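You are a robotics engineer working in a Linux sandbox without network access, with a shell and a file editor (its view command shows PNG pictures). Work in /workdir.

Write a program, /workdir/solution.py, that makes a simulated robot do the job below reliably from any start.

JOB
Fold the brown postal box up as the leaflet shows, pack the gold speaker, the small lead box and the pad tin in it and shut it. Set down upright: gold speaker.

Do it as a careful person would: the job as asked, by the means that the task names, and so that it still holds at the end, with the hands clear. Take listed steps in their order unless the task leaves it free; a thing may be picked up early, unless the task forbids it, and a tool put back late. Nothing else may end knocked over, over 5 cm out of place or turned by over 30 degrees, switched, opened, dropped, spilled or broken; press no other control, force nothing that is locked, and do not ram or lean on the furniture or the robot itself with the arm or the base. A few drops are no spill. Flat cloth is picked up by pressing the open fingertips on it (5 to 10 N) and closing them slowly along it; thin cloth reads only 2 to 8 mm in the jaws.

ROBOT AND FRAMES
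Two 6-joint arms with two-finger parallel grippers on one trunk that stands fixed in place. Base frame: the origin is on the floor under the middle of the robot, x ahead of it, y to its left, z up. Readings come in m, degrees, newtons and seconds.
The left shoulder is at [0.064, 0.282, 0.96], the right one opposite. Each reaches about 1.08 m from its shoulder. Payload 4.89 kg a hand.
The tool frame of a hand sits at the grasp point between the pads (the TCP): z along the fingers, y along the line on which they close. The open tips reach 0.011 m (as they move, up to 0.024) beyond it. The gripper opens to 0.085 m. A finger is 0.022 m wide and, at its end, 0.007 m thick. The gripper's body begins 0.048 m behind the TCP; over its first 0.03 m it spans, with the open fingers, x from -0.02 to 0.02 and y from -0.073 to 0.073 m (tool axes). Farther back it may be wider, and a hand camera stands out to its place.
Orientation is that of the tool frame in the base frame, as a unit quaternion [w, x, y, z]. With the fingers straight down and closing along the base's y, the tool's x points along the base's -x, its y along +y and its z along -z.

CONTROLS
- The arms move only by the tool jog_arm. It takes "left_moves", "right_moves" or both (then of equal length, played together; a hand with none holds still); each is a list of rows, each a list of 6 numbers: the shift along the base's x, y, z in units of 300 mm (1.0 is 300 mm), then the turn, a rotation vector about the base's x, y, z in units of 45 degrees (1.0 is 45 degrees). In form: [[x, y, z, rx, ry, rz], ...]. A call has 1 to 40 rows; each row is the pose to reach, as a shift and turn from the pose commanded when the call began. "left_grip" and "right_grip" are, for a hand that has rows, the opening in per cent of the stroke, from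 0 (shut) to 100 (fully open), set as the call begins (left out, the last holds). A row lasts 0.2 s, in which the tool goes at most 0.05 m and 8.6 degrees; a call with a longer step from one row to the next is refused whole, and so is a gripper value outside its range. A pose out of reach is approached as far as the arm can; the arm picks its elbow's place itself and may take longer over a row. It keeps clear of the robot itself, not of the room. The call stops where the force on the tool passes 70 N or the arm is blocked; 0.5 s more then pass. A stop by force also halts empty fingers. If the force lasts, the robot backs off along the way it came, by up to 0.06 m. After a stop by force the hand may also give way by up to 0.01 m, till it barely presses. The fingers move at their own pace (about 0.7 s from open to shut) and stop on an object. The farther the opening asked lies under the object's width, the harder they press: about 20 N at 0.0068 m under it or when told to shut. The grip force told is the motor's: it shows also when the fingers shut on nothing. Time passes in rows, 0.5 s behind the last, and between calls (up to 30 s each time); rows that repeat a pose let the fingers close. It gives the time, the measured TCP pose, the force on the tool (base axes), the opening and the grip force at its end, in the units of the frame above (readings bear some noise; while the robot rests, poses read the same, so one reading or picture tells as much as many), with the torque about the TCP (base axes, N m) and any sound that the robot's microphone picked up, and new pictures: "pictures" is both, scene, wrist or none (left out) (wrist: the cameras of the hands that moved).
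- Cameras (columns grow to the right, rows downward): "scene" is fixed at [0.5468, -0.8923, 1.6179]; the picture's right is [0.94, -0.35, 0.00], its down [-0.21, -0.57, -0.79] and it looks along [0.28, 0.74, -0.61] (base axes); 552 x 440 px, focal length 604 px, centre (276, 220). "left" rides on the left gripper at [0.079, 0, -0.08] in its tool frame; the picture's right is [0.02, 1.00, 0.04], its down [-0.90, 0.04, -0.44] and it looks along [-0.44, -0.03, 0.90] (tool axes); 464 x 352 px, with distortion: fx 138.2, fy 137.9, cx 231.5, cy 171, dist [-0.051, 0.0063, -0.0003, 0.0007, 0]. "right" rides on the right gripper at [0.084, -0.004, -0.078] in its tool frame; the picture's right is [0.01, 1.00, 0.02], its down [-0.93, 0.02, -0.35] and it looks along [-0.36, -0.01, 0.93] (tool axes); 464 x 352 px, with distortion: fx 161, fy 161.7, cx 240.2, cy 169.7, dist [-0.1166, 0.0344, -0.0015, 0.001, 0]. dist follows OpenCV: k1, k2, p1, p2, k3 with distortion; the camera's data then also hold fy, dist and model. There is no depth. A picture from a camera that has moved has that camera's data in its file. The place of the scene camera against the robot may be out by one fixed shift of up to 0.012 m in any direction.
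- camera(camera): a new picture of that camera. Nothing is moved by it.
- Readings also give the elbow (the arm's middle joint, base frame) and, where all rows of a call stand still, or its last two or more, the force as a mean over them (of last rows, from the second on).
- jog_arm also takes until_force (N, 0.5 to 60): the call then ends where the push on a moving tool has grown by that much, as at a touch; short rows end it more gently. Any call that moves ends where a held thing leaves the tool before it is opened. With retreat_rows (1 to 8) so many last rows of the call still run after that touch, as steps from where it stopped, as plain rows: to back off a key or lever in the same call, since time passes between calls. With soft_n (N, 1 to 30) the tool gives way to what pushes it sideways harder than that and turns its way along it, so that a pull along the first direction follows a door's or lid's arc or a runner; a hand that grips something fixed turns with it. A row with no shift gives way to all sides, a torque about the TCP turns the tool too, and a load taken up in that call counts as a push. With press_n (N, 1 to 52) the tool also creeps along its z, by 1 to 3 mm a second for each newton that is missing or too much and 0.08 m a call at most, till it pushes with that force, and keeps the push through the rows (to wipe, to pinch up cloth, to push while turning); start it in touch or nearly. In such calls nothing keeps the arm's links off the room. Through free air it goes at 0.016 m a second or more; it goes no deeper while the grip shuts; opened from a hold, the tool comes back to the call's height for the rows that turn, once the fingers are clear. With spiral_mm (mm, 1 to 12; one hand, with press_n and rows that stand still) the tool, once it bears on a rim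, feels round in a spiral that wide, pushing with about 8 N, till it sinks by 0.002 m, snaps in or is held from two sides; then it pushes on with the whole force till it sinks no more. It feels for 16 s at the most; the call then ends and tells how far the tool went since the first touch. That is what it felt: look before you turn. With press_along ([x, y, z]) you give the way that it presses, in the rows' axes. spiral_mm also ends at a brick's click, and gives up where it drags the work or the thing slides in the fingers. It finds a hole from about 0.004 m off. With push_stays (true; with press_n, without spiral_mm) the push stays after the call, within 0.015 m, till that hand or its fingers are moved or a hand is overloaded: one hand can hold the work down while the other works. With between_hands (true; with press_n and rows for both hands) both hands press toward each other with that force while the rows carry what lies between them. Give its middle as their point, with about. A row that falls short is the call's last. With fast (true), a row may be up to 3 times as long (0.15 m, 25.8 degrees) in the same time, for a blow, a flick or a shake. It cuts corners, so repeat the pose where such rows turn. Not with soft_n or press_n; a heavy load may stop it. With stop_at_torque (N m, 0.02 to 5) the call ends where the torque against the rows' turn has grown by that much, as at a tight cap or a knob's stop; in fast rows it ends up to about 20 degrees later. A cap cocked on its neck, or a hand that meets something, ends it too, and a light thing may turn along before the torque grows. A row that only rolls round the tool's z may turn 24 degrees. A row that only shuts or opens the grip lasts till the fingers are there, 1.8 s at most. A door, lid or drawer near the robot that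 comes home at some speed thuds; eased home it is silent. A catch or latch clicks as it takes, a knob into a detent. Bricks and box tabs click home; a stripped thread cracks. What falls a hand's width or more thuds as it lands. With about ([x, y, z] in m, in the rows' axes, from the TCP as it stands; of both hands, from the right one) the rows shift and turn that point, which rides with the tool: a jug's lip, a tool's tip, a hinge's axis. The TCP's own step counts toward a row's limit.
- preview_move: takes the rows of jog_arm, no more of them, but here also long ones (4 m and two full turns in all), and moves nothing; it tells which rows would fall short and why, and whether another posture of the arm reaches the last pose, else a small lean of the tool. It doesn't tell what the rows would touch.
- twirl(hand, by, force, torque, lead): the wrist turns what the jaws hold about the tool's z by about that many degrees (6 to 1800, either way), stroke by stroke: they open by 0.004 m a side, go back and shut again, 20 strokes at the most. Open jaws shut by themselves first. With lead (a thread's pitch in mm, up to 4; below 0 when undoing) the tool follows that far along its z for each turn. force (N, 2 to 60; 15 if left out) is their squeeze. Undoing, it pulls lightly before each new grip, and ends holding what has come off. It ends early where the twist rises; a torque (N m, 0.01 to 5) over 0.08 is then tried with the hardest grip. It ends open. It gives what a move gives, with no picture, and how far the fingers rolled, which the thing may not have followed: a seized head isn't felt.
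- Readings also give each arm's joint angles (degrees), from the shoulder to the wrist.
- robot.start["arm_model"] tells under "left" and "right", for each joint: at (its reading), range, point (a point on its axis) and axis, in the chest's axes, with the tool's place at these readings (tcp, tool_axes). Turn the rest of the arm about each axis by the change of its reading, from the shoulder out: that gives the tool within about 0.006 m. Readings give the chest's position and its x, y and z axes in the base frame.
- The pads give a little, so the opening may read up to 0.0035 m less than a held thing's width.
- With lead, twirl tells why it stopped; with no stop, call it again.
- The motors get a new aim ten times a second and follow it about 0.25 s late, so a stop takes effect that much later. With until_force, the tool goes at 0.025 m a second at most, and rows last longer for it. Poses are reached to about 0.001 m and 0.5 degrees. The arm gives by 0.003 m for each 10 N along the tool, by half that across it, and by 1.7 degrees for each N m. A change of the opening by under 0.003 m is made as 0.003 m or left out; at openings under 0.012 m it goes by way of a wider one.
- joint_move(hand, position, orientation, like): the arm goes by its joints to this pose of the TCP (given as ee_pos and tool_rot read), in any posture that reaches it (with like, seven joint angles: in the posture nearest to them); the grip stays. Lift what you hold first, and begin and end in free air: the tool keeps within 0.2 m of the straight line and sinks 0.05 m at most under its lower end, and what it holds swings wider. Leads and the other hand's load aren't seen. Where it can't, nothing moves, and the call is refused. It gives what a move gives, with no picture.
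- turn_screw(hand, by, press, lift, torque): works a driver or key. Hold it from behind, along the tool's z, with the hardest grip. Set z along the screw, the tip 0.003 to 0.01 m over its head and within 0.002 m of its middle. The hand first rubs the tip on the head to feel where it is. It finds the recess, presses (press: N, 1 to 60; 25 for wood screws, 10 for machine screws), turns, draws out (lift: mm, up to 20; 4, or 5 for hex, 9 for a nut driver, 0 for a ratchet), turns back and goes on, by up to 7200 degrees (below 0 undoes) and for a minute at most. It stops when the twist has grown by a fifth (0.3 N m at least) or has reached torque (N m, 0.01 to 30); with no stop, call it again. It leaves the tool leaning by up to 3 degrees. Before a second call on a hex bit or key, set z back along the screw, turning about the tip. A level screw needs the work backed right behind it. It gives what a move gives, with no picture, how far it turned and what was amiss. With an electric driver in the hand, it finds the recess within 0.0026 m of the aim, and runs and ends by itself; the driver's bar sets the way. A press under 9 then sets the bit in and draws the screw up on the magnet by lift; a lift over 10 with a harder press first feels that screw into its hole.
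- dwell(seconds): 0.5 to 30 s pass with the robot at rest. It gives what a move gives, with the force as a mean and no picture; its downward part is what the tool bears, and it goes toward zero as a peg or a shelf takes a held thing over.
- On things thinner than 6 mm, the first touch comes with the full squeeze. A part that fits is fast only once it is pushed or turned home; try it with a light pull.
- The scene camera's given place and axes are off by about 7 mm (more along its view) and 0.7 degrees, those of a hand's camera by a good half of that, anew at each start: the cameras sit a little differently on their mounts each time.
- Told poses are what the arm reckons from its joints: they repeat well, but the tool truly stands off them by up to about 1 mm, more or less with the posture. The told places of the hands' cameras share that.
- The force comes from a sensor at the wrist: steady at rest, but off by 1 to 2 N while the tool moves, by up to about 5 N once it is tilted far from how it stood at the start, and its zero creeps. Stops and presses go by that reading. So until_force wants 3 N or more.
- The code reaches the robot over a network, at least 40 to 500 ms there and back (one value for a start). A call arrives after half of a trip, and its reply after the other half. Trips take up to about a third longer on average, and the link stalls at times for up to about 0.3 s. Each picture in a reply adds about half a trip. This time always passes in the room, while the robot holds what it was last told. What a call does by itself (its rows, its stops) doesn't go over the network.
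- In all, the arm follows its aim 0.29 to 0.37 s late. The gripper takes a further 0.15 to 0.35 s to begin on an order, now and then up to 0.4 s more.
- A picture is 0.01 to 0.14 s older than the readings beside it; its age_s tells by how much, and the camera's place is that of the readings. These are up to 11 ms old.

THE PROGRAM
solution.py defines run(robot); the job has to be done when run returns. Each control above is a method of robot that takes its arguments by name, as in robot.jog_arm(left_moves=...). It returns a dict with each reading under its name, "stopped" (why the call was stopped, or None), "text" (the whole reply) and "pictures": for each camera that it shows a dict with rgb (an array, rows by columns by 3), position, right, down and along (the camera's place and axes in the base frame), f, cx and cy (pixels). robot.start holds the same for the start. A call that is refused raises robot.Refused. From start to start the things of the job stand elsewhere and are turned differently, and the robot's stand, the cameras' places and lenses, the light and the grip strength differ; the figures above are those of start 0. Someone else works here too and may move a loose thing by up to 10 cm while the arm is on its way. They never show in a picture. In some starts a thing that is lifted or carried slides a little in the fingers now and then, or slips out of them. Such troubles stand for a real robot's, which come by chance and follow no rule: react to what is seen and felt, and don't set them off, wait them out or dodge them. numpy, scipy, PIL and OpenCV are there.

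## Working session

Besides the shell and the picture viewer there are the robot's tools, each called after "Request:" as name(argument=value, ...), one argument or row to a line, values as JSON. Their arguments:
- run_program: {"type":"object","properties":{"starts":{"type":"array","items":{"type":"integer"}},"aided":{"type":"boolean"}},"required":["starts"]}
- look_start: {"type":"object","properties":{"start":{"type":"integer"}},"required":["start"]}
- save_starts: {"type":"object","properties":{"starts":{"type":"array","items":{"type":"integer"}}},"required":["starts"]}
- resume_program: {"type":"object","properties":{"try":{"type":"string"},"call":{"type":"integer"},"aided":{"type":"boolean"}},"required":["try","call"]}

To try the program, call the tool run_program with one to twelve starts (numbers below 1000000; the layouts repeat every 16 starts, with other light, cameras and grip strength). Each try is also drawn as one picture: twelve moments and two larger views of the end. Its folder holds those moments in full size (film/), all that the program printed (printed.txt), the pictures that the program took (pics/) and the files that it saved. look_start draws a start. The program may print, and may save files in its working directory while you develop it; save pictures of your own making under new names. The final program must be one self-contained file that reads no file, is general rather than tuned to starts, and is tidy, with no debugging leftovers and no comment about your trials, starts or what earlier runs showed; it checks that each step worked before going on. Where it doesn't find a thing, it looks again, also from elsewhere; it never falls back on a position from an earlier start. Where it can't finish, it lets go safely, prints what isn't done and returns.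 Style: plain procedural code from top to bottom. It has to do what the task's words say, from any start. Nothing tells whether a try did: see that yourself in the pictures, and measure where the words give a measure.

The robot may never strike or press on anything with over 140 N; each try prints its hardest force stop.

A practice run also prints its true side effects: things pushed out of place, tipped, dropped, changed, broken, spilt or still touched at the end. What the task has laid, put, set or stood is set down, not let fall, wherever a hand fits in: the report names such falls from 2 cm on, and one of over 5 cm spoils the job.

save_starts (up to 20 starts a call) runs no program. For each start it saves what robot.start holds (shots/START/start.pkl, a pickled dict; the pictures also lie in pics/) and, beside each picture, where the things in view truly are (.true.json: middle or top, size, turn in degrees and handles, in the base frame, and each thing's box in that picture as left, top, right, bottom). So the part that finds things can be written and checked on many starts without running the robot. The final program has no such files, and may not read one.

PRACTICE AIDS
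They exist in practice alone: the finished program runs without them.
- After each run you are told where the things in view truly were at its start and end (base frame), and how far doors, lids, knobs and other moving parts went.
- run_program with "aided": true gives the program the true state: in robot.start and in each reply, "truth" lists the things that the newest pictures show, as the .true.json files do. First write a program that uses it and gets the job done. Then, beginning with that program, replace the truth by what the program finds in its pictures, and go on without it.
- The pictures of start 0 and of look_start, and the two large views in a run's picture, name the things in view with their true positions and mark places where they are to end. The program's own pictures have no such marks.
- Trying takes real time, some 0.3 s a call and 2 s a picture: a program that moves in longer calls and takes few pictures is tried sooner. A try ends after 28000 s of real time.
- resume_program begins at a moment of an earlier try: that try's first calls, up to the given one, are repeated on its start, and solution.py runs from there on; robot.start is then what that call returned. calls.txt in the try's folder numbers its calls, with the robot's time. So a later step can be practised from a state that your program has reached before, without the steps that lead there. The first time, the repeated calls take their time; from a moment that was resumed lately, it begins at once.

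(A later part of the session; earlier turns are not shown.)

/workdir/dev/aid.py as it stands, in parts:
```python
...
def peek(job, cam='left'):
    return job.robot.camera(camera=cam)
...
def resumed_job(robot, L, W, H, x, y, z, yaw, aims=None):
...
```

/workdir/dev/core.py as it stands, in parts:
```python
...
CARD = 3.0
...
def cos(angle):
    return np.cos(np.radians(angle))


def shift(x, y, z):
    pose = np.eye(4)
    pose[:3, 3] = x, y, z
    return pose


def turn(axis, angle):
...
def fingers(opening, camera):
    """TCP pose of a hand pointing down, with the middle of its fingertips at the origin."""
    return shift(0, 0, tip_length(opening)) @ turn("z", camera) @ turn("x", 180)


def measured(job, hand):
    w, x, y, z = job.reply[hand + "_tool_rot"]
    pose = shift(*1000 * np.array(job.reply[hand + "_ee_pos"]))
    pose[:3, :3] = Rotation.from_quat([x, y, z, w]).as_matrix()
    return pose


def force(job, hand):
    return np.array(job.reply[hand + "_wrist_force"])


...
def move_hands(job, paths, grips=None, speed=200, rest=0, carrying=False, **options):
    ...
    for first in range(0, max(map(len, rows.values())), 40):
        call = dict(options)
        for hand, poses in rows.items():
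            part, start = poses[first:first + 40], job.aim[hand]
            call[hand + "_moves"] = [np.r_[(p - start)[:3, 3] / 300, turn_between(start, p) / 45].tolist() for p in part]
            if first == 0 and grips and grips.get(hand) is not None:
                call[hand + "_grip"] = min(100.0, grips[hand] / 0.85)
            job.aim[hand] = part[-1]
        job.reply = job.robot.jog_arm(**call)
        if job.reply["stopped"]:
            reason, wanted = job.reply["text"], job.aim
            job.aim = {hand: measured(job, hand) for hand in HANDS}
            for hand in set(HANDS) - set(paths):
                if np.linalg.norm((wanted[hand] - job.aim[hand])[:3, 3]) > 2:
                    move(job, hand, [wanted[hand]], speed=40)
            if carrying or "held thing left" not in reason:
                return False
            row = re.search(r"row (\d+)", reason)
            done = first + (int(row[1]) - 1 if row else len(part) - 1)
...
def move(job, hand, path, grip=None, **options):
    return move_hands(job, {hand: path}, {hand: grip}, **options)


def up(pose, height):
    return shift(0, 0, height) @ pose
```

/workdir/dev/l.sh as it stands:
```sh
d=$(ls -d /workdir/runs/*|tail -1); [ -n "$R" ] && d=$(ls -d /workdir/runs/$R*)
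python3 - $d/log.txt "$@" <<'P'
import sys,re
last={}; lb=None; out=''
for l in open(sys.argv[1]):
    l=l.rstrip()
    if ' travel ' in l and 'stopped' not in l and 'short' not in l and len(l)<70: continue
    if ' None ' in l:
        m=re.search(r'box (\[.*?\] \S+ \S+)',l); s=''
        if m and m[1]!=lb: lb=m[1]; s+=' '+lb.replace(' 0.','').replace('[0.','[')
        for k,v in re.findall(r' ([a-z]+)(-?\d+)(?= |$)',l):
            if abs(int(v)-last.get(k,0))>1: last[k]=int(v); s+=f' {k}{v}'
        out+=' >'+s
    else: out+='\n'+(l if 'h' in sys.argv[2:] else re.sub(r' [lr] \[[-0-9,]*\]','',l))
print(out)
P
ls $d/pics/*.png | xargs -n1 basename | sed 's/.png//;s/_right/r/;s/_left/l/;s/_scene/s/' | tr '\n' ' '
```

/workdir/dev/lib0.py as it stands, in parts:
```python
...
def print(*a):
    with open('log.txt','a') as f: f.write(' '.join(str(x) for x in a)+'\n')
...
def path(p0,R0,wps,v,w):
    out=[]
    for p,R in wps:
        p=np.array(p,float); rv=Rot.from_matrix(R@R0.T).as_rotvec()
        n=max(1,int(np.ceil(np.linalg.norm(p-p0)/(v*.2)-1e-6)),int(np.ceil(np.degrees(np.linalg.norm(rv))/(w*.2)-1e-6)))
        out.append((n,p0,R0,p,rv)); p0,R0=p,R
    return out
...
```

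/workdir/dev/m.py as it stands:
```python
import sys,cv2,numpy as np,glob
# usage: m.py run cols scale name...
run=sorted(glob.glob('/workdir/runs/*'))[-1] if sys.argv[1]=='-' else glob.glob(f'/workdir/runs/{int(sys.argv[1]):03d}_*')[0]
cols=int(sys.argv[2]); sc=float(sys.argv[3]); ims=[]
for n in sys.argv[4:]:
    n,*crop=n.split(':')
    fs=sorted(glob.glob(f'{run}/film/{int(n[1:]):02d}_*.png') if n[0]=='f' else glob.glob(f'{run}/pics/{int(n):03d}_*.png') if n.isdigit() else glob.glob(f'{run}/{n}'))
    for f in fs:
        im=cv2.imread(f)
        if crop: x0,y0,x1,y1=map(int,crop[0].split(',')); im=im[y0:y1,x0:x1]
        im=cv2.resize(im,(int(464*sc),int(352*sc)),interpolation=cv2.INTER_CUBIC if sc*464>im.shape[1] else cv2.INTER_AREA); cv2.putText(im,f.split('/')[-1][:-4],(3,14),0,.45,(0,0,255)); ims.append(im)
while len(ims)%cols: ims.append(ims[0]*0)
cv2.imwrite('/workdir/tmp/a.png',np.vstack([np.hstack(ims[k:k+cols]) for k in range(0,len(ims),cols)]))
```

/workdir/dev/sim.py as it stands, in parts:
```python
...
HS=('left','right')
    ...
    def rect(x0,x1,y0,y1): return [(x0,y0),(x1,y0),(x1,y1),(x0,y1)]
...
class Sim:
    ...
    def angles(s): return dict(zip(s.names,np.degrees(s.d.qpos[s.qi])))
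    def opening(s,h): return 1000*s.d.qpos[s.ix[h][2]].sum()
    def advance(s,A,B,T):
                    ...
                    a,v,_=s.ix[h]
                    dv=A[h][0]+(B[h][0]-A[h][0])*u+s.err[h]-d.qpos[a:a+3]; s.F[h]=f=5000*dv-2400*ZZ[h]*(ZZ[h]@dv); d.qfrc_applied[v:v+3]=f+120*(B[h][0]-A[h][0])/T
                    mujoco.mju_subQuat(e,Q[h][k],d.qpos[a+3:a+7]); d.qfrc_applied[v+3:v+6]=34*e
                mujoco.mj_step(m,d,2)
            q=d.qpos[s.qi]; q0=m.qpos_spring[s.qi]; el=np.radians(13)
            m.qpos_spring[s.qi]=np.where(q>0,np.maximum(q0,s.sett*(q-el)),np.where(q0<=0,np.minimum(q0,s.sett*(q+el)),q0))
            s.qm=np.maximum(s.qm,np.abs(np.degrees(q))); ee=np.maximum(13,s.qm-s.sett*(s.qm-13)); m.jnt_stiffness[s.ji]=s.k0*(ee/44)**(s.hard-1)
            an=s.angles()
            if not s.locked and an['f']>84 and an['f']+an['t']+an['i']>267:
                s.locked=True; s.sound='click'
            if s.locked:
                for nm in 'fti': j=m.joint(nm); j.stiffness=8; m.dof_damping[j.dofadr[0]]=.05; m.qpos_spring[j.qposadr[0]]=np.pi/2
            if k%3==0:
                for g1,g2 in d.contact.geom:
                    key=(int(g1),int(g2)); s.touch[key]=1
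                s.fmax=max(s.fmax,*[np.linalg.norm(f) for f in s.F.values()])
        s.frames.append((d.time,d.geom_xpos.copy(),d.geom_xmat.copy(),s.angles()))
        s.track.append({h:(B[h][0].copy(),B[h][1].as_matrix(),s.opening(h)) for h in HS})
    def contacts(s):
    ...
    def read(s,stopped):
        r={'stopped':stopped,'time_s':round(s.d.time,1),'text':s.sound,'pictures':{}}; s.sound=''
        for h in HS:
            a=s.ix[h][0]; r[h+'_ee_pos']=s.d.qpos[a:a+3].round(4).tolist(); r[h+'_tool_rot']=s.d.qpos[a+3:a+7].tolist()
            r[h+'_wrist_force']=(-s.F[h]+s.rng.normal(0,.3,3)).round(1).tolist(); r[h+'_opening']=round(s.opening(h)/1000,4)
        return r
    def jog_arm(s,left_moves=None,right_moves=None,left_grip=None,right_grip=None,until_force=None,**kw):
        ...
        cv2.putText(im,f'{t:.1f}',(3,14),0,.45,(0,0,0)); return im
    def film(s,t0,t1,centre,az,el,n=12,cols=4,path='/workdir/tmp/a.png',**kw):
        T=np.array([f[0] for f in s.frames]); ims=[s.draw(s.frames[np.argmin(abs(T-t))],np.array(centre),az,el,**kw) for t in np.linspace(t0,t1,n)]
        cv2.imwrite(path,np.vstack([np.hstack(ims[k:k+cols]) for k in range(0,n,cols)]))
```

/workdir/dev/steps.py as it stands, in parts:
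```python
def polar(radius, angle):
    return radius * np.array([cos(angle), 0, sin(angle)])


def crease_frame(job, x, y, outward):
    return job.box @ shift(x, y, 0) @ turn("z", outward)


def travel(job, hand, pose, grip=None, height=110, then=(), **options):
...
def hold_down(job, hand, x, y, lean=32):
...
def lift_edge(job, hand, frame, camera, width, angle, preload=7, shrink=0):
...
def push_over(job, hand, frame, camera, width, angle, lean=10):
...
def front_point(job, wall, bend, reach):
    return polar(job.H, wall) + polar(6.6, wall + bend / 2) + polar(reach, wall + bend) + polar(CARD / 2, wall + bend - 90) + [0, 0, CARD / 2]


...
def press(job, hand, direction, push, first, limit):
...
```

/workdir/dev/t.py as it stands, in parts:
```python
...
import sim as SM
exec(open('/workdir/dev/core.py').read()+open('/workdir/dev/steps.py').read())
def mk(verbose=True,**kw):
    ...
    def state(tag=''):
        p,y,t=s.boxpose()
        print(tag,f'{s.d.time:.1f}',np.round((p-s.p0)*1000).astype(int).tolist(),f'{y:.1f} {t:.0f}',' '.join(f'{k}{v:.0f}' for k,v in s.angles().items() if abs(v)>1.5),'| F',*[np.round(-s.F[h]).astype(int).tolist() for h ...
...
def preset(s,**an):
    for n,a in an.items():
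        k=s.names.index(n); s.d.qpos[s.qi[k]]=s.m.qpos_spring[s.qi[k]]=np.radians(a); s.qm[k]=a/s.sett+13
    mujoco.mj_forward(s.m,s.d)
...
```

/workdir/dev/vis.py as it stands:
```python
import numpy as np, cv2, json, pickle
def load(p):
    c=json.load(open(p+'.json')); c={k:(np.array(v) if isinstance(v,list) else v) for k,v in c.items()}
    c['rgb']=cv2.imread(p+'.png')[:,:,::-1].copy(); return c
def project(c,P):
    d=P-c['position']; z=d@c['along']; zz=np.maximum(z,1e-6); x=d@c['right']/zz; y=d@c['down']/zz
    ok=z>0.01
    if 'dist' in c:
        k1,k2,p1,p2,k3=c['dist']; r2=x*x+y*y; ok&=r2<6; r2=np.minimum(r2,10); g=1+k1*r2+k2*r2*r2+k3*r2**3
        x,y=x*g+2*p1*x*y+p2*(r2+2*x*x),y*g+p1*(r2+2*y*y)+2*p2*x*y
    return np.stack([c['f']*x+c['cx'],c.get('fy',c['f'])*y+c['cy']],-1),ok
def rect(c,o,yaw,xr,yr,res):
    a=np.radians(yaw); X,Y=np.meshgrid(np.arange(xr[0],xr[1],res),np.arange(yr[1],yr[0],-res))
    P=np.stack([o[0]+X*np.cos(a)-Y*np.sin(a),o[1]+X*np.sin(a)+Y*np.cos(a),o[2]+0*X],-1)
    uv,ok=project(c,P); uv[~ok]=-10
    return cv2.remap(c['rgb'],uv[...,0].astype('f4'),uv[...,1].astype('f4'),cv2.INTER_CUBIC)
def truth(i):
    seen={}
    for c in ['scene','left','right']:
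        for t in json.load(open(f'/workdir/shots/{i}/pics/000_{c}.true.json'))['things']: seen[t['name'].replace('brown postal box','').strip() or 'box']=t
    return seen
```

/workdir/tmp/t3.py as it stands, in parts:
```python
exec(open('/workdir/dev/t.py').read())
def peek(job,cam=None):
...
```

Request:
resume_program(
  try="021_start13",
  call=84,
  aided=true,
)

```text
start 13: the program ran to its end; ended at 221 s after 25 calls; force stops 0; side effects: post box front is still touched; post box inner is still touched; picture: runs/026_start13/film.png
truly, at the start (base frame, m): brown postal box middle [0.471, 0.124, 0.735], turned 1.0 degrees; gold speaker middle [0.519, -0.324, 0.762], turned 175.0 degrees; brown postal box inside top [0.471, 0.126, 0.737], turned 1.0 degrees; small lead box middle [0.567, -0.264, 0.752], turned 167.0 degrees; pad tin middle [0.578, -0.16, 0.749], turned 141.0 degrees; spray bottle middle [0.705, -0.524, 0.869], turned -171.0 degrees; order tray middle [0.559, -0.258, 0.739], turned 168.0 degrees; brown postal box right side middle [0.607, 0.126, 0.735], turned to -0.0 degrees (shut 90.0, open 0.0); brown postal box right front ear middle [0.608, 0.028, 0.735], turned to -0.0 degrees (shut 90.0, open 0.0); brown postal box front wall middle [0.473, 0.024, 0.735], turned to -0.0 degrees (shut 90.0, open 0.0); brown postal box right back ear middle [0.605, 0.222, 0.735], turned to 0.0 degrees (shut 90.0, open 0.0); brown postal box back wall middle [0.47, 0.225, 0.735], turned to -0.0 degrees (shut 90.0, open 0.0); brown postal box wall top middle [0.473, -0.01, 0.735], turned to 0.0 degrees (shut 90.0, open 0.0); brown postal box inner wall middle [0.474, -0.043, 0.735], turned to 0.0 degrees (shut 90.0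, open 0.0); brown postal box left side middle [0.336, 0.122, 0.735], turned to -0.0 degrees (shut 90.0, open 0.0); brown postal box right lid wing middle [0.591, 0.325, 0.735], turned to 0.0 degrees (shut 90.0, open 0.0)
truly, at the end (base frame, m): brown postal box middle [0.468, 0.124, 0.737], turned 1.0 degrees; gold speaker middle [0.519, -0.324, 0.762], turned 175.0 degrees; brown postal box inside top [0.468, 0.126, 0.738], turned 1.0 degrees; small lead box middle [0.567, -0.264, 0.752], turned 167.0 degrees; pad tin middle [0.578, -0.16, 0.749], turned 141.0 degrees; brown postal box inner wall middle [0.47, 0.061, 0.771], turned to 119.8 degrees (shut 90.0, open 0.0); brown postal box front wall middle [0.47, 0.055, 0.768], turned to 90.4 degrees (shut 90.0, open 0.0); brown postal box wall top middle [0.47, 0.058, 0.8], turned to 58.4 degrees (shut 90.0, open 0.0); brown postal box right front ear middle [0.544, 0.059, 0.768], turned to 90.0 degrees (shut 90.0, open 0.0); brown postal box left front ear middle [0.395, 0.057, 0.769], turned to 90.0 degrees (shut 90.0, open 0.0); brown postal box right side middle [0.574, 0.126, 0.766], turned to 88.0 degrees (shut 90.0, open 0.0); brown postal box left side middle [0.363, 0.122, 0.768], turned to 88.0 degrees (shut 90.0, open 0.0); brown postal box right back ear middle [0.544, 0.196, 0.767], turned to 81.8 degrees (shut 90.0, open 0.0); brown postal box left back ear middle [0.391, 0.194, 0.769], turned to 81.3 degrees (shut 90.0, open 0.0); brown postal box back wall middle [0.467, 0.224, 0.736], turned to 0.1 degrees (shut 90.0, open 0.0); brown postal box lid middle [0.465, 0.319, 0.736], turned to 0.2 degrees (shut 90.0, open 0.0)
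truly, parts that move: brown postal box right side turns from 90 (shut) to 0 (open) degrees: -0 at the start, -0 to 88 on the way, 88 at the end; brown postal box right front ear turns from 90 (shut) to 0 (open) degrees: -0 at the start, -0 to 90 on the way, 90 at the end; brown postal box front wall turns from 90 (shut) to 0 (open) degrees: -0 at the start, -0 to 90.5 on the way, 90.4 at the end; brown postal box right back ear turns from 90 (shut) to 0 (open) degrees: 0 at the start, 0 to 81.9 on the way, 81.8 at the end; brown postal box back wall turns from 90 (shut) to 0 (open) degrees: -0 at the start, -0.9 to 0.1 on the way, 0.1 at the end; brown postal box wall top turns from 90 (shut) to 0 (open) degrees: 0 at the start, 0 to 59.9 on the way, 58.4 at the end; brown postal box inner wall turns from 90 (shut) to 0 (open) degrees: 0 at the start, 0 to 121.4 on the way, 119.8 at the end; brown postal box left side turns from 90 (shut) to 0 (open) degrees: -0 at the start, -0 to 88 on the way, 88 at the end
```

```bash
cd /workdir && bash dev/l.sh h
```

```text
 > [468,125,736]0 1 i120 t60 f90 rfe90 nfe90 rs88 ns88 rbe82 nbe81
4 run 205.2 l [6,2,2] R [-4,-3,0] e[-2,-1,-7] o10.7 > [468,123,735] 1.0 0 t57
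6 run 207.4 L [7,1,6] e[1,-2,5] r [-5,-2,0] > [467,124,735] 1.0 0
8 run 208.7 L [7,1,6] e[1,-2,8] r [-5,-2,0] left hand out of reach, approached as far as the arm can: row 1 (row 1: the arm would meet the other arm; short by 0.003 m and 0.0 degrees) >
10 run 210.1 L [7,1,6] e[1,-2,11] r [-5,-2,0] left hand out of reach, approached as far as the arm can: row 1 (row 1: the arm would meet the other arm; short by 0.003 m and 0.0 degrees) >
12 run 211.5 L [7,1,6] e[1,-2,14] r [-6,-2,0] left hand out of reach, approached as far as the arm can: row 1 (row 1: the arm would meet the other arm; short by 0.003 m and 0.0 degrees) >
14 run 212.8 L [7,1,6] e[1,-2,17] r [-5,-2,0] left hand out of reach, approached as far as the arm can: row 1 (row 1: the arm would meet the other arm; short by 0.003 m and 0.0 degrees) >
16 run 214.2 L [7,1,6] e[1,-2,20] r [-5,-2,0] left hand out of reach, approached as far as the arm can: row 1 (row 1: the arm would meet the other arm; short by 0.003 m and 0.0 degrees) >
18 run 215.6 L [7,1,6] e[1,-2,23] r [-5,-2,0] left hand out of reach, approached as far as the arm can: row 1 (row 1: the arm would meet the other arm; short by 0.003 m and 0.0 degrees) >
20 run 217.0 L [7,1,5] e[1,-2,26] r [-6,-2,0] left hand out of reach, approached as far as the arm can: row 1 (row 1: the arm would meet the other arm; short by 0.003 m and 0.0 degrees) >
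22 run 218.6 L [7,1,6] e[1,-2,30] r [-6,-2,0] left hand out of reach, approached as far as the arm can: row 2 (row 2: the arm would meet the other arm; short by 0.004 m and 0.0 degrees) >
24 run 220.5 L e[-2,-2,27] > [468,124,737] 1.0 1
115l 118l 120l 122l 124l 126l 128l 130l 132l 135l 137l 139l 
```

```bash
cd /workdir && cat > dev/e3.py <<'E'
def run(robot):
    job=resumed_job(robot,209,139,61,470,124.7,734,0.3); H=61; x=0
    job.aim['right']=up(measured(job,'right'),-5)
    move(job,'right',[up(job.aim['right'],5)],13,rest=3)
    move(job,'right',[shift(-60,0,0)@job.aim['right']],speed=60)
    move(job,'right',[job.aim['right']],9.5,rest=5)
    def pose(h): return job.box@shift(75,-job.W/2+5,H+3+h)@turn('y',22)@shift(-5,0,0)@fingers(0,90)
    travel(job,'left',pose(10),0,rest=2); peek(job)
    for h in (0,-3,-6,-9,-12,-15,-18,-21,-24):
        move(job,'left',[pose(h)],speed=20,rest=2); peek(job)
        if 'click' in job.reply['text'] or force(job,'left')[2]>60: break
    move(job,'left',[pose(h-3)],speed=20,rest=2); peek(job)
    move(job,'left',[pose(60)]); peek(job,'left')
E
cat dev/core.py dev/steps.py dev/aid.py dev/e3.py > solution.py
```

```text
(no output)
```

Request:
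resume_program(
  try="021_start13",
  call=84,
  aided=true,
)

```text
start 13: the program ran to its end; ended at 222 s after 20 calls; force stops 0; side effects: post box front is still touched; post box inner is still touched; picture: runs/027_start13/film.png
truly, at the start (base frame, m): brown postal box middle [0.471, 0.124, 0.735], turned 1.0 degrees; gold speaker middle [0.519, -0.324, 0.762], turned 175.0 degrees; brown postal box inside top [0.471, 0.126, 0.737], turned 1.0 degrees; small lead box middle [0.567, -0.264, 0.752], turned 167.0 degrees; pad tin middle [0.578, -0.16, 0.749], turned 141.0 degrees; spray bottle middle [0.705, -0.524, 0.869], turned -171.0 degrees; order tray middle [0.559, -0.258, 0.739], turned 168.0 degrees; brown postal box right side middle [0.607, 0.126, 0.735], turned to -0.0 degrees (shut 90.0, open 0.0); brown postal box right front ear middle [0.608, 0.028, 0.735], turned to -0.0 degrees (shut 90.0, open 0.0); brown postal box front wall middle [0.473, 0.024, 0.735], turned to -0.0 degrees (shut 90.0, open 0.0); brown postal box right back ear middle [0.605, 0.222, 0.735], turned to 0.0 degrees (shut 90.0, open 0.0); brown postal box back wall middle [0.47, 0.225, 0.735], turned to -0.0 degrees (shut 90.0, open 0.0); brown postal box wall top middle [0.473, -0.01, 0.735], turned to 0.0 degrees (shut 90.0, open 0.0); brown postal box inner wall middle [0.474, -0.043, 0.735], turned to 0.0 degrees (shut 90.0, open 0.0); brown postal box left side middle [0.336, 0.122, 0.735], turned to -0.0 degrees (shut 90.0, open 0.0); brown postal box right lid wing middle [0.591, 0.325, 0.735], turned to 0.0 degrees (shut 90.0, open 0.0)
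truly, at the end (base frame, m): brown postal box middle [0.465, 0.125, 0.735], turned 1.0 degrees; gold speaker middle [0.519, -0.324, 0.762], turned 175.0 degrees; brown postal box inside top [0.465, 0.127, 0.737], turned 1.0 degrees; small lead box middle [0.567, -0.264, 0.752], turned 167.0 degrees; pad tin middle [0.578, -0.16, 0.749], turned 141.0 degrees; brown postal box wall top middle [0.466, 0.058, 0.797], turned to 84.1 degrees (shut 90.0, open 0.0); brown postal box inner wall middle [0.466, 0.062, 0.767], turned to 96.2 degrees (shut 90.0, open 0.0); brown postal box front wall middle [0.466, 0.055, 0.766], turned to 89.6 degrees (shut 90.0, open 0.0); brown postal box left side middle [0.359, 0.123, 0.766], turned to 89.0 degrees (shut 90.0, open 0.0); brown postal box right front ear middle [0.539, 0.059, 0.766], turned to 89.6 degrees (shut 90.0, open 0.0); brown postal box right side middle [0.57, 0.126, 0.766], turned to 89.0 degrees (shut 90.0, open 0.0); brown postal box left back ear middle [0.388, 0.195, 0.766], turned to 81.4 degrees (shut 90.0, open 0.0); brown postal box right back ear middle [0.54, 0.196, 0.766], turned to 81.8 degrees (shut 90.0, open 0.0); brown postal box back wall middle [0.463, 0.225, 0.735], turned to -0.0 degrees (shut 90.0, open 0.0); brown postal box lid middle [0.462, 0.32, 0.735], turned to 0.1 degrees (shut 90.0, open 0.0); brown postal box left lid wing middle [0.339, 0.322, 0.735], turned to 0.0 degrees (shut 90.0, open 0.0)
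truly, parts that move: brown postal box right side turns from 90 (shut) to 0 (open) degrees: -0 at the start, -0 to 89 on the way, 89 at the end; brown postal box right front ear turns from 90 (shut) to 0 (open) degrees: -0 at the start, -0 to 90 on the way, 89.6 at the end; brown postal box front wall turns from 90 (shut) to 0 (open) degrees: -0 at the start, -0 to 90.5 on the way, 89.6 at the end; brown postal box right back ear turns from 90 (shut) to 0 (open) degrees: 0 at the start, 0 to 81.9 on the way, 81.8 at the end; brown postal box back wall turns from 90 (shut) to 0 (open) degrees: -0 at the start, -0.3 to 0.2 on the way, -0 at the end; brown postal box wall top turns from 90 (shut) to 0 (open) degrees: 0 at the start, 0 to 84.1 on the way, 84.1 at the end; brown postal box inner wall turns from 90 (shut) to 0 (open) degrees: 0 at the start, 0 to 122 on the way, 96.2 at the end; brown postal box left side turns from 90 (shut) to 0 (open) degrees: -0 at the start, -0 to 89 on the way, 89 at the end
```

```bash
cd /workdir && bash dev/l.sh h
```

```text
1 run 199.0 l [-2,1,31] R [2,4,-3] o13.5
2 run 201.1 l [-5,-2,31] R [4,4,0]
3 run 203.1 l [-4,-2,32] R [3,2,-1] o10.7 > [465,124,735] 1.0 0 nfe90 i120 t58 f90 rfe90 ns88 rs88 nbe81 rbe82
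7 run 210.9 L [0,0,2] e[-1,-2,2] > [464,124,735] 1.0 0
9 run 212.6 L [-1,1,9] e[-2,-2,4] >
11 run 214.4 L [-3,1,15] e[-1,-2,7] > [465,124,735] 1.0 0
13 run 216.2 L [-2,2,20] e[-1,-1,9] > t74 i106
15 run 218.0 L [-4,2,25] e[-1,-1,11] r [3,-2,0] heard: click, click > [465,125,735] 1.0 0 t81 i100
17 run 219.7 L [-4,2,31] e[-1,-2,14] r [3,-2,0] > t83 i97
19 run 221.4 L e[-2,-2,2] >
119l 121l 123l 125l 128l 130l 132l 134l 
```

```bash
cd /workdir && python3 - <<'E'
import pickle,json
s=pickle.load(open('shots/13/start.pkl','rb'))
print(json.dumps(s['arm_model']))
print(s['left_joint angles'] if 'left_joint angles' in s else s.keys())
E
ls dev tmp | head -80
```

```text
{"left": {"at": [18.4, 9.8, 0.01, 89.55, 99.39, 89.98, 18.43], "range": [[-170.0, 170.0], [-95.0, 112.0], [0.0, 0.0], [2.0, 164.0], [-66.0, 273.0], [-170.0, 170.0], [-175.0, 175.0]], "point": [[0.06, 0.42, 0.0], [0.0164, 0.2891, 0.0], [0.0164, 0.2891, 0.0], [0.1264, 0.3905, 0.4188], [0.4934, 0.2684, 0.3552], [0.4534, 0.1479, 0.3552], [0.5483, 0.1163, 0.2552]], "axis": [[0.0, 0.0, -1.0], [0.3156, 0.9489, 0.0], [0.0, 0.0, 0.0], [0.3156, 0.9489, 0.0], [-0.3156, -0.9489, 0.0], [0.9489, -0.3156, 0.0007], [-0.0006, 0.0006, 1.0]], "slides": [false, false, false, false, false, false, false], "tcp": [0.5484, 0.1162, 0.1132], "tool_axes": [[-1.0, -0.0006, -0.0006], [-0.0006, 1.0, -0.0006], [0.0006, -0.0006, -1.0]]}, "right": {"at": [-1.73, 15.77, 0.0, 84.28, 100.1, 89.96, -1.71], "range": [[-170.0, 170.0], [-95.0, 112.0], [0.0, 0.0], [2.0, 164.0], [-66.0, 273.0], [-170.0, 170.0], [-175.0, 175.0]], "point": [[0.06, -0.42, 0.0], [0.0642, -0.2821, 0.0], [0.0642, -0.2821, 0.0], [0.1757, -0.4165, 0.409], [0.5615, -0.4281, 0.3405], [0.5653, -0.3012, 0.3405], [0.6654, -0.3041, 0.2406]], "axis": [[0.0, 0.0, 1.0], [0.0301, 0.9995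, 0.0], [0.0, 0.0, 0.0], [0.0301, 0.9995, 0.0], [-0.0301, -0.9995, 0.0], [-0.9995, 0.0301, -0.0007], [0.0007, 0.0007, -1.0]], "slides": [false, false, false, false, false, false, false], "tcp": [0.6655, -0.304, 0.0986], "tool_axes": [[-1.0, 0.0002, -0.0007], [0.0002, 1.0, 0.0007], [0.0007, 0.0007, -1.0]]}}
[18.4, 9.8, 0.0, 89.5, 99.4, 90.0, 18.4]
dev:
aid.py
core.py
e1.py
e2.py
e3.py
ed.py
l.sh
lib0.py
m.py
sim.py
steps.py
t.py
vis.py

tmp:
a.png
m0.png
m1.png
o1
o2
t1.py
t2.py
t3.py
```

```bash
cd /workdir && cat > dev/arm.py <<'E'
"""IK along the replica's track: reach, joint limits, arm-arm clearance."""
import numpy as np, pickle, cv2
AM=pickle.load(open('/workdir/shots/13/start.pkl','rb'))['arm_model']; J=[0,1,3,4,5,6]; CH=np.array([0,0,.96])
def fk(h,q):
    m=AM[h]; R=np.eye(3); t=np.zeros(3); P=[];A=[]
    for k,j in enumerate(J):
        p=np.array(m['point'][j]); a=np.array(m['axis'][j]); P.append(R@p+t); A.append(R@a)
        r=cv2.Rodrigues(a*np.radians(q[k]-m['at'][j]))[0]; t=t+R@(p-r@p); R=R@r
    return R@m['tcp']+t+CH,R@np.array(m['tool_axes']).T,np.array(P)+CH,np.array(A)
def ik(h,q,p,R):
    q=np.array(q,float); lim=np.array(AM[h]['range'])[J]
    for it in range(30):
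        p0,R0,P,A=fk(h,q); e=np.r_[p-p0,cv2.Rodrigues(R@R0.T)[0][:,0]*.3]
        if np.abs(e).max()<1e-4: break
        Jm=np.vstack([np.cross(A,p0-P).T,A.T*.3]); dq=np.degrees(Jm.T@np.linalg.solve(Jm@Jm.T+1e-5*np.eye(6),e))
        q=np.clip(q+dq*min(1,15/np.abs(dq).max()),lim[:,0],lim[:,1])
    return q,np.linalg.norm(e)
def balls(h,q):
    p,R,P,A=fk(h,q); out=[]
    def cap(n,a,b,r):
        for u in np.linspace(0,1,int(np.linalg.norm(b-a)/.015)+2): out.append((n,a+(b-a)*u,r))
    T=lambda *v: p+R@np.array(v)/1000
    off=A[1]*((P[1]-P[2])@A[1])
    cap('upper',P[1],P[2]+off,.06); cap('fore',P[2],P[3],.045); cap('w1',P[3]-(P[4]-P[3])*.2,P[4],.045); W=T(0,0,-242)
    cap('w2',P[4]-(W-P[4])*.3,W,.045); cap('w3',T(0,0,-270),T(0,0,-110),.042)
    cap('cam',T(80,0,-95),T(95,0,-95),.026); cap('knuckle',T(0,-48,-66),T(0,48,-66),.022); cap('finger',T(0,0,12),T(0,0,-20),.013); cap('foll',T(0,-22,-32),T(0,22,-32),.019)
    return [o[0] for o in out],np.array([o[1] for o in out]),np.array([o[2] for o in out])
def report(s,marks):
    """marks: list of (time,name): a line for each span ending there"""
    q={h:np.array(AM[h]['at'])[J] for h in AM}; T=[f[0] for f in s.frames]; k=0
    for t1,name in marks:
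        best=(9,'',0); st={h:dict(err=0,el=999,elx=0,j6=0,j5=999,xmax=0,xmin=9,z=9) for h in AM}
        while k<len(T) and T[k]<=t1:
            B={}
            for h in AM:
                p,R,o=s.frames[k][4][h]; q[h],e=ik(h,q[h],p,R); d=st[h]; B[h]=b=balls(h,q[h]); n=np.array(b[0])
                low=(b[1][:,2]-b[2]<s.z+.27)&(n!='upper')
                d.update(err=max(d['err'],e),el=min(d['el'],q[h][2]),elx=max(d['elx'],q[h][2]),j6=max(d['j6'],abs(q[h][5])),j5=min(d['j5'],q[h][4],180-q[h][4]),z=min(d['z'],(b[1][:,2]-b[2])[(n!='finger')&(n!='foll')].min()-s.z))
                if low.any(): d.update(xmax=max(d['xmax'],(b[1][low,0]+b[2][low]).max()),xmin=min(d['xmin'],(b[1][low,0]-b[2][low]).min()))
            a,b=B['left'],B['right']; D=np.linalg.norm(a[1][:,None]-b[1],axis=2)-a[2][:,None]-b[2]; i,j=np.unravel_index(D.argmin(),D.shape)
            if D[i,j]<best[0]: best=(D[i,j],a[0][i]+'~'+b[0][j],T[k])
            k+=1
        print(f'{name:12s} gap {best[0]*1000:.0f} {best[1]}@{best[2]:.1f}',*[f"| {h[0]} {'ERR%.0f '%(d['err']*1000) if d['err']>.001 else ''}el{d['el']:.0f}-{d['elx']:.0f} j6:{d['j6']:.0f} j5:{d['j5']:.0f} x{d['xmin']:.2f}-{d['xmax']:.2f} z{d['z']*1000:.0f}" for h,d in st.items()])
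E
python3 - <<'E'
p='/workdir/dev/sim.py'; t=open(p).read()
t=t.replace("""        s.frames.append((d.time,d.geom_xpos.copy(),d.geom_xmat.copy(),s.angles()))
        s.track.append({h:(B[h][0].copy(),B[h][1].as_matrix(),s.opening(h)) for h in HS})""","""        s.frames.append((d.time,d.geom_xpos.copy(),d.geom_xmat.copy(),s.angles(),{h:(B[h][0].copy(),B[h][1].as_matrix(),s.opening(h)) for h in HS}))""")
t=t.replace("an['f']+an['t']+an['i']>267:","an['f']+an['t']+an['i']>266 and an['t']>79:").replace("s.sound='click'","s.sound='heard: click, click'")
open(p,'w').write(t)
E
cat >> dev/t.py <<'E'
import arm
def runsteps(s,job,steps,rep=True):
    marks=[]
    for name,f in steps:
        r=f(); marks.append((s.d.time,name))
        if rep: s.state(f'{name}={r}' if r is not None else name)
    if rep: arm.report(s,marks)
def locked(s):
    preset(s,ns=89,rs=89,nfe=90,rfe=90,nbe=81,rbe=81,f=90,t=90,i=90); s.locked=True
    for n in ('ns','rs'): s.k0[s.names.index(n)]*=40; s.m.dof_damping[s.m.joint(n).dofadr[0]]=.05
E
python3 dev/m.py 17 1 1 f0 >/dev/null; python3 - <<'E'
import sys; sys.path.insert(0,'/workdir/dev')
from vis import *
import glob
print(sorted(glob.glob('/workdir/runs/002_start6/pics/*.png')))
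E
```

```text
['/workdir/runs/002_start6/pics/000_left.png', '/workdir/runs/002_start6/pics/000_right.png', '/workdir/runs/002_start6/pics/000_scene.png', '/workdir/runs/002_start6/pics/014_scene.png', '/workdir/runs/002_start6/pics/027_scene.png', '/workdir/runs/002_start6/pics/028_left.png', '/workdir/runs/002_start6/pics/029_right.png', '/workdir/runs/002_start6/pics/034_scene.png', '/workdir/runs/002_start6/pics/036_scene.png', '/workdir/runs/002_start6/pics/039_scene.png', '/workdir/runs/002_start6/pics/041_scene.png', '/workdir/runs/002_start6/pics/043_scene.png', '/workdir/runs/002_start6/pics/045_scene.png', '/workdir/runs/002_start6/pics/047_scene.png', '/workdir/runs/002_start6/pics/049_scene.png', '/workdir/runs/002_start6/pics/051_scene.png']
```

```bash
cd /workdir && ls dev && tail -15 dev/t.py && grep -n "frames.append" dev/sim.py && grep -n "t,X,M,an" dev/sim.py; cat dev/ed.py
```

```text
aid.py
arm.py
core.py
e1.py
e2.py
e3.py
ed.py
l.sh
lib0.py
m.py
sim.py
steps.py
t.py
vis.py
    job.box=job.box@shift(U(-2,2),U(-1.5,1.5),0)@turn('z',U(-.7,.7)); job.H+=U(-.7,.7)
    return s,job
def pmap(f,xs):
    import multiprocessing as mp
    with mp.get_context('fork').Pool(2) as p: return p.map(f,xs,1)
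import arm
def runsteps(s,job,steps,rep=True):
    marks=[]
    for name,f in steps:
        r=f(); marks.append((s.d.time,name))
        if rep: s.state(f'{name}={r}' if r is not None else name)
    if rep: arm.report(s,marks)
def locked(s):
    preset(s,ns=89,rs=89,nfe=90,rfe=90,nbe=81,rbe=81,f=90,t=90,i=90); s.locked=True
    for n in ('ns','rs'): s.k0[s.names.index(n)]*=40; s.m.dof_damping[s.m.joint(n).dofadr[0]]=.05
108:        s.frames.append((d.time,d.geom_xpos.copy(),d.geom_xmat.copy(),s.angles(),{h:(B[h][0].copy(),B[h][1].as_matrix(),s.opening(h)) for h in HS}))
156:        t,X,M,an=fr; az,el=np.radians([az,el]); f=np.array([np.cos(el)*np.cos(az),np.cos(el)*np.sin(az),-np.sin(el)]); r=np.array([np.sin(az),-np.cos(az),0]); dn=np.cross(f,r)
import re,sys
# usage: ed.py file < new function definitions (replace same-named, else append)
path=sys.argv[1]; s=open(path).read()
for new in re.findall(r'^def .*?(?=^def |\Z)',sys.stdin.read(),re.S|re.M):
    name=new[4:new.index('(')]; m=re.search(r'^def '+name+r'\(.*?(?=^def |\Z)',s,re.S|re.M)
    body='' if new.strip().endswith('DELETE') else new.strip('\n')+'\n\n\n'
    s=s[:m.start()]+body+s[m.end():] if m else s.rstrip('\n')+'\n\n\n'+body
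open(path,'w').write(s.rstrip('\n')+'\n')
```

```bash
cd /workdir && sed -i 's/t,X,M,an=fr;/t,X,M,an,_=fr;/' dev/sim.py && cat > tmp/v1.py <<'E'
import sys; sys.path.insert(0,'/workdir/dev')
from vis import *
ims=[]
for i in map(int,sys.argv[1:]):
    c=load(f'/workdir/shots/{i}/pics/000_scene'); T=truth(i)
    im=np.ascontiguousarray(rect(c,[0,0,T['box']['centre'][2]],0,(0.1,1.3),(-.5,.9),.003)[:,:,::-1])
    px=lambda x,y:(int((x-.1)/.003),int((.9-y)/.003))
    for x in np.arange(.2,1.3,.2): cv2.line(im,px(x,-.5),px(x,.9),(0,160,0),1); cv2.putText(im,f'{x:.1f}',px(x,-.48),0,.4,(0,0,255))
    for y in np.arange(-.4,.9,.2): cv2.line(im,px(.1,y),px(1.3,y),(0,160,0),1); cv2.putText(im,f'{y:.1f}',px(.1,y),0,.4,(0,0,255))
    for y in (-.42,.42): cv2.circle(im,px(.06,y),int(.925/.003),(0,0,255),1)
    cv2.putText(im,str(i),(5,25),0,.9,(0,255,255),2); ims.append(im)
while len(ims)%3: ims.append(ims[0]*0)
cv2.imwrite('/workdir/tmp/a.png',np.vstack([np.hstack(ims[k:k+3]) for k in range(0,len(ims),3)]))
E
python3 tmp/v1.py 0 8 9 10 7 5 && echo ok
```

```text
ok
```

View /workdir/tmp/a.png

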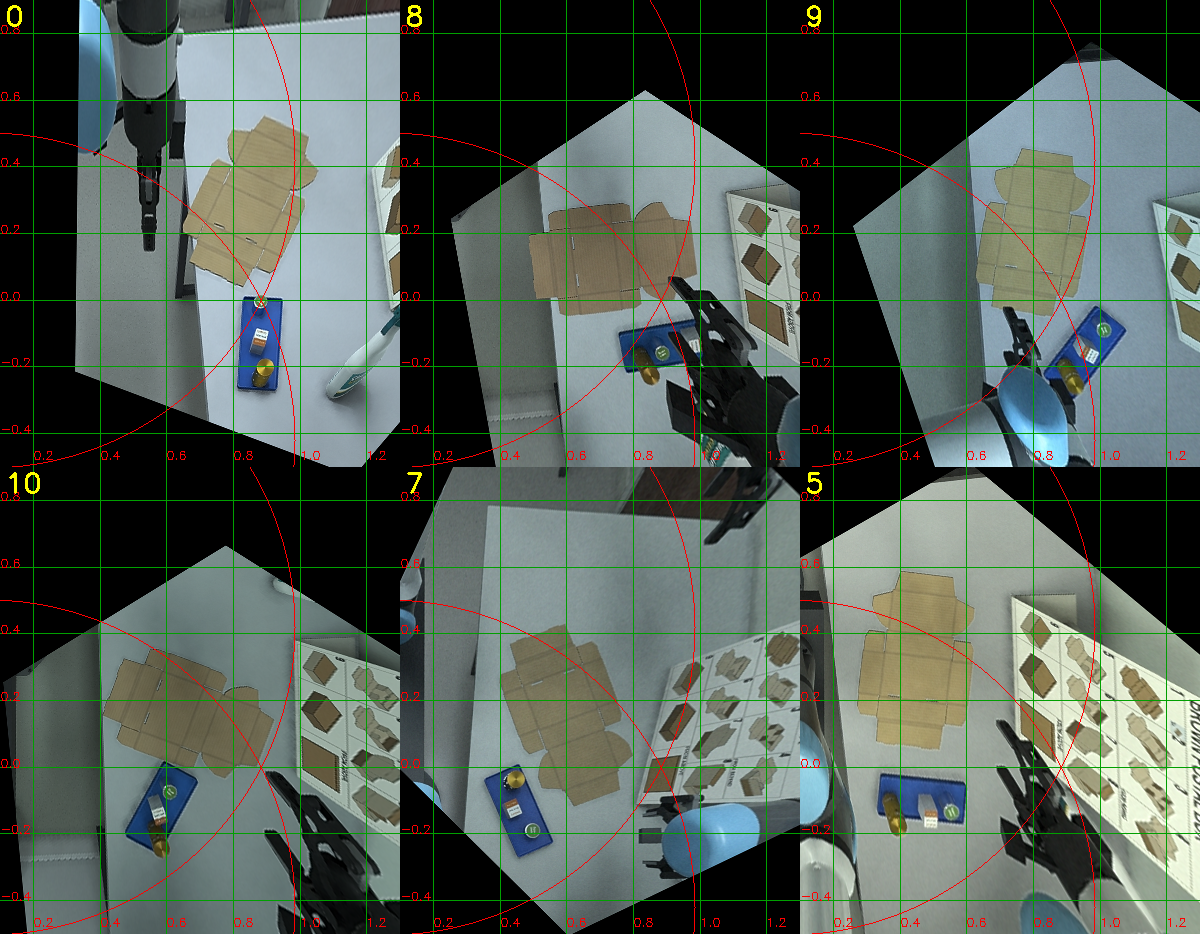

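```bash
cd /workdir && python3 dev/ed.py dev/steps.py <<'E'
def roll_front(job, x=20):
    H = job.H
    frame = crease_frame(job, x, -job.W / 2, -90)
    lift_edge(job, "right", frame @ shift(H + 3, 0, 0), 90, H + 3, 47, shrink=1)
    lift_edge(job, "right", frame, 90, 2 * H + 6, 70, preload=0, shrink=5)

    def pose(wall, bend, lean, reach, gap):
        point = front_point(job, wall, bend, H) - polar(H - reach, max(wall + bend, 90 - lean))
        back = np.interp(wall + bend + lean, [150, 190], [6.5, 0])
        return frame @ shift(*point) @ turn("y", lean) @ shift(gap / 2 + back, 0, 0) @ fingers(gap, 90)
    start = shift(*8 * frame[:3, 0]) @ pose(12, 0, 3, 40, 58)
    move(job, "right", [up(start, 90)], 58, rest=2)
    keys = np.array([(14, 0, 3), (55, 0, 25), (84, 15, 30), (91, 40, 35), (88, 68, 38), (76, 90, 40)])
    keys = np.vstack([np.linspace(a, b, 5)[:-1] for a, b in zip(keys, keys[1:])] + [keys[-1:]])
    move(job, "right", [start] + [pose(*k, 42, 58) for k in keys], speed=70)
    for wall, bend, lean, reach in (81, 100, 32, 37), (85, 114, 22, 33), (88, 132, 10, 32), (90, 150, 2, 34), (90, 167, 0, 39):
        if np.linalg.norm(force(job, "right")) > 50:
            return False
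        gap = (CARD / 2 + 42 * cos(wall) - front_point(job, wall, bend, reach)[0]) / cos(lean)
        move(job, "right", [pose(wall, bend, lean, reach, gap)], gap, speed=50)
    move(job, "right", [pose(90, 180, 0, 42, 10)], 0, speed=30, rest=5)
    return opening(job, "right") < 12

def front_rim(job, x):
    return job.box @ shift(x, -job.W / 2 + 3.3, job.H + CARD)

def seat_tabs(job):
    pose = front_rim(job, 22 - job.L / 2) @ shift(0, 1, 0) @ turn("y", -30) @ shift(5, 0, 0) @ fingers(0, 90)
    travel(job, "left", up(pose, 10), 0)
    move(job, "right", [front_rim(job, 20) @ shift(0, 0, -39) @ fingers(10, 0)], 9.5, rest=5)
    job.sounds = ""
    press(job, "left", np.array([0, 0, -1]), 55, 22, 42)
    move(job, "left", [up(pose, 30)], speed=60)
    return "click" in job.sounds

def slide_box(job, goal):
    grip = front_rim(job, 20) @ shift(0, 0, -39) @ fingers(10, 0)
    move(job, "right", [grip], 0, rest=4)
    move(job, "right", [goal @ np.linalg.inv(job.box) @ grip], speed=100)
    job.box = goal
    move(job, "right", [up(job.aim["right"], -4)])

def raise_back(job):
    frame = crease_frame(job, 0, job.W / 2, 90)
    span = job.H + job.lid + job.flap
    lift_edge(job, "left", frame @ shift(span - job.flap, 0, 0), 90, job.flap, 50, shrink=1)

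    def pose(point, lean=5):
        return frame @ shift(*point) @ turn("y", lean) @ shift(-42.5, 0, 0) @ fingers(85, 90)
    move(job, "left", [pose([span + 12, 0, 20]), pose([span + 8, 0, 1]), pose([span - 4, 0, 1])], speed=60)
    arc = [pose(polar(span - np.interp(a, [0, 25, 70, 100], [4, 8, 12, 20]), a), np.interp(a, [30, 100], [5, 10])) for a in np.linspace(3, 99, 25)]
    move(job, "left", arc, speed=100, rest=2)
    peek(job)
    move(job, "left", arc[:11:-1] + [pose(polar(span + 30, 45)), pose(polar(span + 60, 55))])
    reach = job.H + job.lid - 8
    down = [frame @ shift(*polar(reach, a)) @ shift(0, 0, -1) @ turn("y", np.interp(a, [0, 40], [25, 0])) @ fingers(0, 90) for a in np.linspace(52, 0, 14)]
    move(job, "left", [up(down[0], 70)], 0, rest=2)
    move(job, "left", down, speed=80)

def release_front(job):
    hinge = job.box @ shift(0, job.W / 2, 0)
    grip = np.linalg.inv(hinge) @ front_rim(job, 20) @ shift(0, 0, -30)
    move(job, "right", [hinge @ turn("x", -a) @ grip @ turn("x", a * 1.4) @ fingers(85, 0) for a in np.linspace(0, 35, 8)], 85, speed=70)

def fold_flat(job, frame, camera, width, angle):
    lift_edge(job, "left", frame, camera, width, 55)
    push_over(job, "left", frame, camera, width, angle)

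def fold_side(job, side, angle=165):
    fold_flat(job, crease_frame(job, side * job.L / 2, job.W / 2 - 30, 90 - 90 * side), 90 * side, job.H, angle)

def fold_wing(job, side, angle=172):
    fold_flat(job, crease_frame(job, side * (job.L / 2 - 5), job.W / 2 + job.H + 0.67 * job.lid, 90 - 90 * side), 90 * side, job.wing, angle)

def fold_flap(job, angle=178):
    fold_flat(job, crease_frame(job, -40, job.W / 2 + job.H + job.lid, 90), 90, job.flap, angle)
E
python3 - <<'E'
p='/workdir/dev/core.py'; t=open(p).read()
t=t.replace("""        job.reply = job.robot.jog_arm(**call)
""","""        job.reply = job.robot.jog_arm(**call)
        job.sounds += "".join(re.findall("heard:.*", job.reply["text"]))
""")
open(p,'w').write(t)
p='/workdir/dev/t.py'; t=open(p).read()
t=t.replace("s.p0=p\n","s.p0=p; job.sounds=''; job.lid=job.W-9.8; job.flap=.86*job.H; job.wing=.83*job.H\n")
open(p,'w').write(t)
p='/workdir/dev/aid.py'; t=open(p).read()
t=t.replace("    return job\n","    job.sounds=''; job.lid=job.W-9.8; job.flap=.86*job.H; job.wing=.83*job.H\n    return job\n")
open(p,'w').write(t)
E
cat > tmp/t4.py <<'E'
exec(open('/workdir/dev/t.py').read())
s,job=mk(verbose=False,L=189,W=128,H=61,pose=(float(sys.argv[1]),.22,0),hard=.08)
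preset(s,ns=80,rs=80,nfe=81,rfe=82,nbe=81,rbe=81)
runsteps(s,job,[('hold',lambda:hold_down(job,'left',0,job.W/2-15,38)),('roll',lambda:roll_front(job)),('seat',lambda:seat_tabs(job)),
 ('slide',lambda:slide_box(job,shift(0,-110,0)@job.box)),('back',lambda:raise_back(job)),('rel',lambda:release_front(job)),
 ('hold',lambda:hold_down(job,'right',0,job.W/2+job.H+25)),('flap',lambda:fold_flap(job)),('wing-',lambda:fold_wing(job,-1)),('wing+',lambda:fold_wing(job,1))])
s.film(40,s.d.time,[float(sys.argv[1]),.25,.84],10,20,n=16,size=(330,240),scale=560)
E
time python3 tmp/t4.py .745
```

```text
hold 4.9 [0, 0, 0] 0.0 0 ns80 nfe81 nbe81 rs80 rfe82 rbe81 | F [2, 3, 28] [0, 0, 0] 
roll=True 38.8 [0, 0, 0] 0.0 0 f90 t90 i90 ns89 nfe90 nbe81 rs89 rfe90 rbe81 | F [0, 1, 28] [0, 0, 18] f~nfe f~rfe i~nfe i~rfe i~rightfol i~rightk t~nfe t~rfe
seat=False 48.2 [0, 0, 0] 0.0 0 f90 t90 i90 ns89 nfe90 nbe81 rs89 rfe90 rbe81 | F [0, 0, 0] [0, 0, 0] f~nfe f~rfe i~nfe i~rfe t~nfe t~rfe
slide 51.5 [0, -110, 0] 0.0 0 f90 t90 i90 ns89 nfe90 nbe81 rs89 rfe90 rbe81 | F [0, 0, 0] [0, 0, 10] f~nfe f~rfe i~nfe i~rfe t~nfe t~rfe
peek 68.5 [0, -110, 0] 0.0 0 f90 t90 i90 l5 fl20 ns89 nfe90 nbe81 rs89 rfe90 rbe81 | F [0, 0, 0] [0, -2, 6] b~nbe b~rbe f~nfe f~rfe i~nfe i~rfe t~nfe t~rfe
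back 77.0 [0, -110, 0] 0.0 0 f90 t90 i90 fl20 ns89 nfe90 nbe81 rs89 rfe90 rbe81 | F [0, -2, 14] [0, -2, 5] f~nfe f~rfe i~nfe i~rfe t~nfe t~rfe
rel 78.9 [0, -110, 1] 0.0 0 f90 t90 i90 fl20 ns89 nfe90 nbe81 rs89 rfe90 rbe81 | F [0, -1, 14] [0, 0, 0] f~nfe f~rfe t~nfe t~rfe
hold 86.9 [0, -110, 2] 0.0 1 f90 t90 i90 fl20 ns89 nfe90 nbe81 rs89 rfe90 rbe81 | F [0, 0, 14] [0, -2, 27] f~nfe f~rfe t~nfe t~rfe
flap 105.4 [0, -110, 1] 0.1 0 f90 t90 i90 fl98 ns89 nfe90 nbe81 rs89 rfe90 rbe81 | F [0, 0, 0] [0, 0, 27] f~nfe f~rfe t~nfe t~rfe
wing- 123.3 [0, -110, 1] -0.1 0 f90 t90 i90 fl98 ns89 nfe90 nbe81 nw94 rs89 rfe90 rbe81 | F [0, 0, 0] [0, 0, 27] f~nfe f~rfe t~nfe t~rfe
wing+ 140.2 [0, -110, 1] 0.1 0 f90 t90 i90 fl98 ns89 nfe90 nbe81 nw94 rs89 rfe90 rbe81 rw94 | F [0, 0, 0] [0, 0, 27] f~nfe f~rfe t~nfe t~rfe
hold         gap 360 knuckle~knuckle@0.2 | l el89-106 j6:15 j5:53 x0.50-0.79 z14 | r el102-102 j6:10 j5:90 x0.54-0.56 z160
roll         gap 30 knuckle~knuckle@36.8 | l el91-91 j6:15 j5:53 x0.50-0.79 z14 | r el17-100 j6:161 j5:53 x0.39-0.89 z54
seat         gap -6 w3~w2@41.5 | l el86-114 j6:78 j5:53 x0.39-0.79 z54 | r el19-20 j6:149 j5:90 x0.45-0.89 z89
slide        gap 16 w3~w2@48.4 | l el113-113 j6:78 j5:83 x0.39-0.70 z128 | r el19-50 j6:155 j5:90 x0.46-0.89 z89
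back         gap -41 knuckle~w2@67.8 | l el69-113 j6:78 j5:66 x0.39-0.79 z38 | r el50-50 j6:155 j5:90 x0.60-0.89 z89
rel          gap 193 knuckle~knuckle@78.6 | l el91-91 j6:16 j5:66 x0.51-0.79 z38 | r el50-52 j6:156 j5:77 x0.60-0.89 z89
hold         gap 37 knuckle~knuckle@86.6 | l el91-91 j6:16 j5:66 x0.51-0.79 z38 | r ERR977 el2-50 j6:156 j5:8 x0.35-0.89 z-226
flap         gap 6 knuckle~knuckle@102.8 | l el87-99 j6:16 j5:66 x0.49-0.79 z54 | r el39-39 j6:34 j5:63 x0.42-0.79 z24
wing-        gap 18 knuckle~knuckle@120.7 | l el95-124 j6:93 j5:80 x0.37-0.75 z54 | r el39-39 j6:34 j5:63 x0.42-0.79 z24
wing+        gap 18 knuckle~knuckle@137.6 | l el32-118 j6:93 j5:89 x0.41-0.99 z54 | r el39-39 j6:34 j5:63 x0.42-0.79 z24
real	0m10.065s
user	0m10.044s
sys	0m0.142s
```

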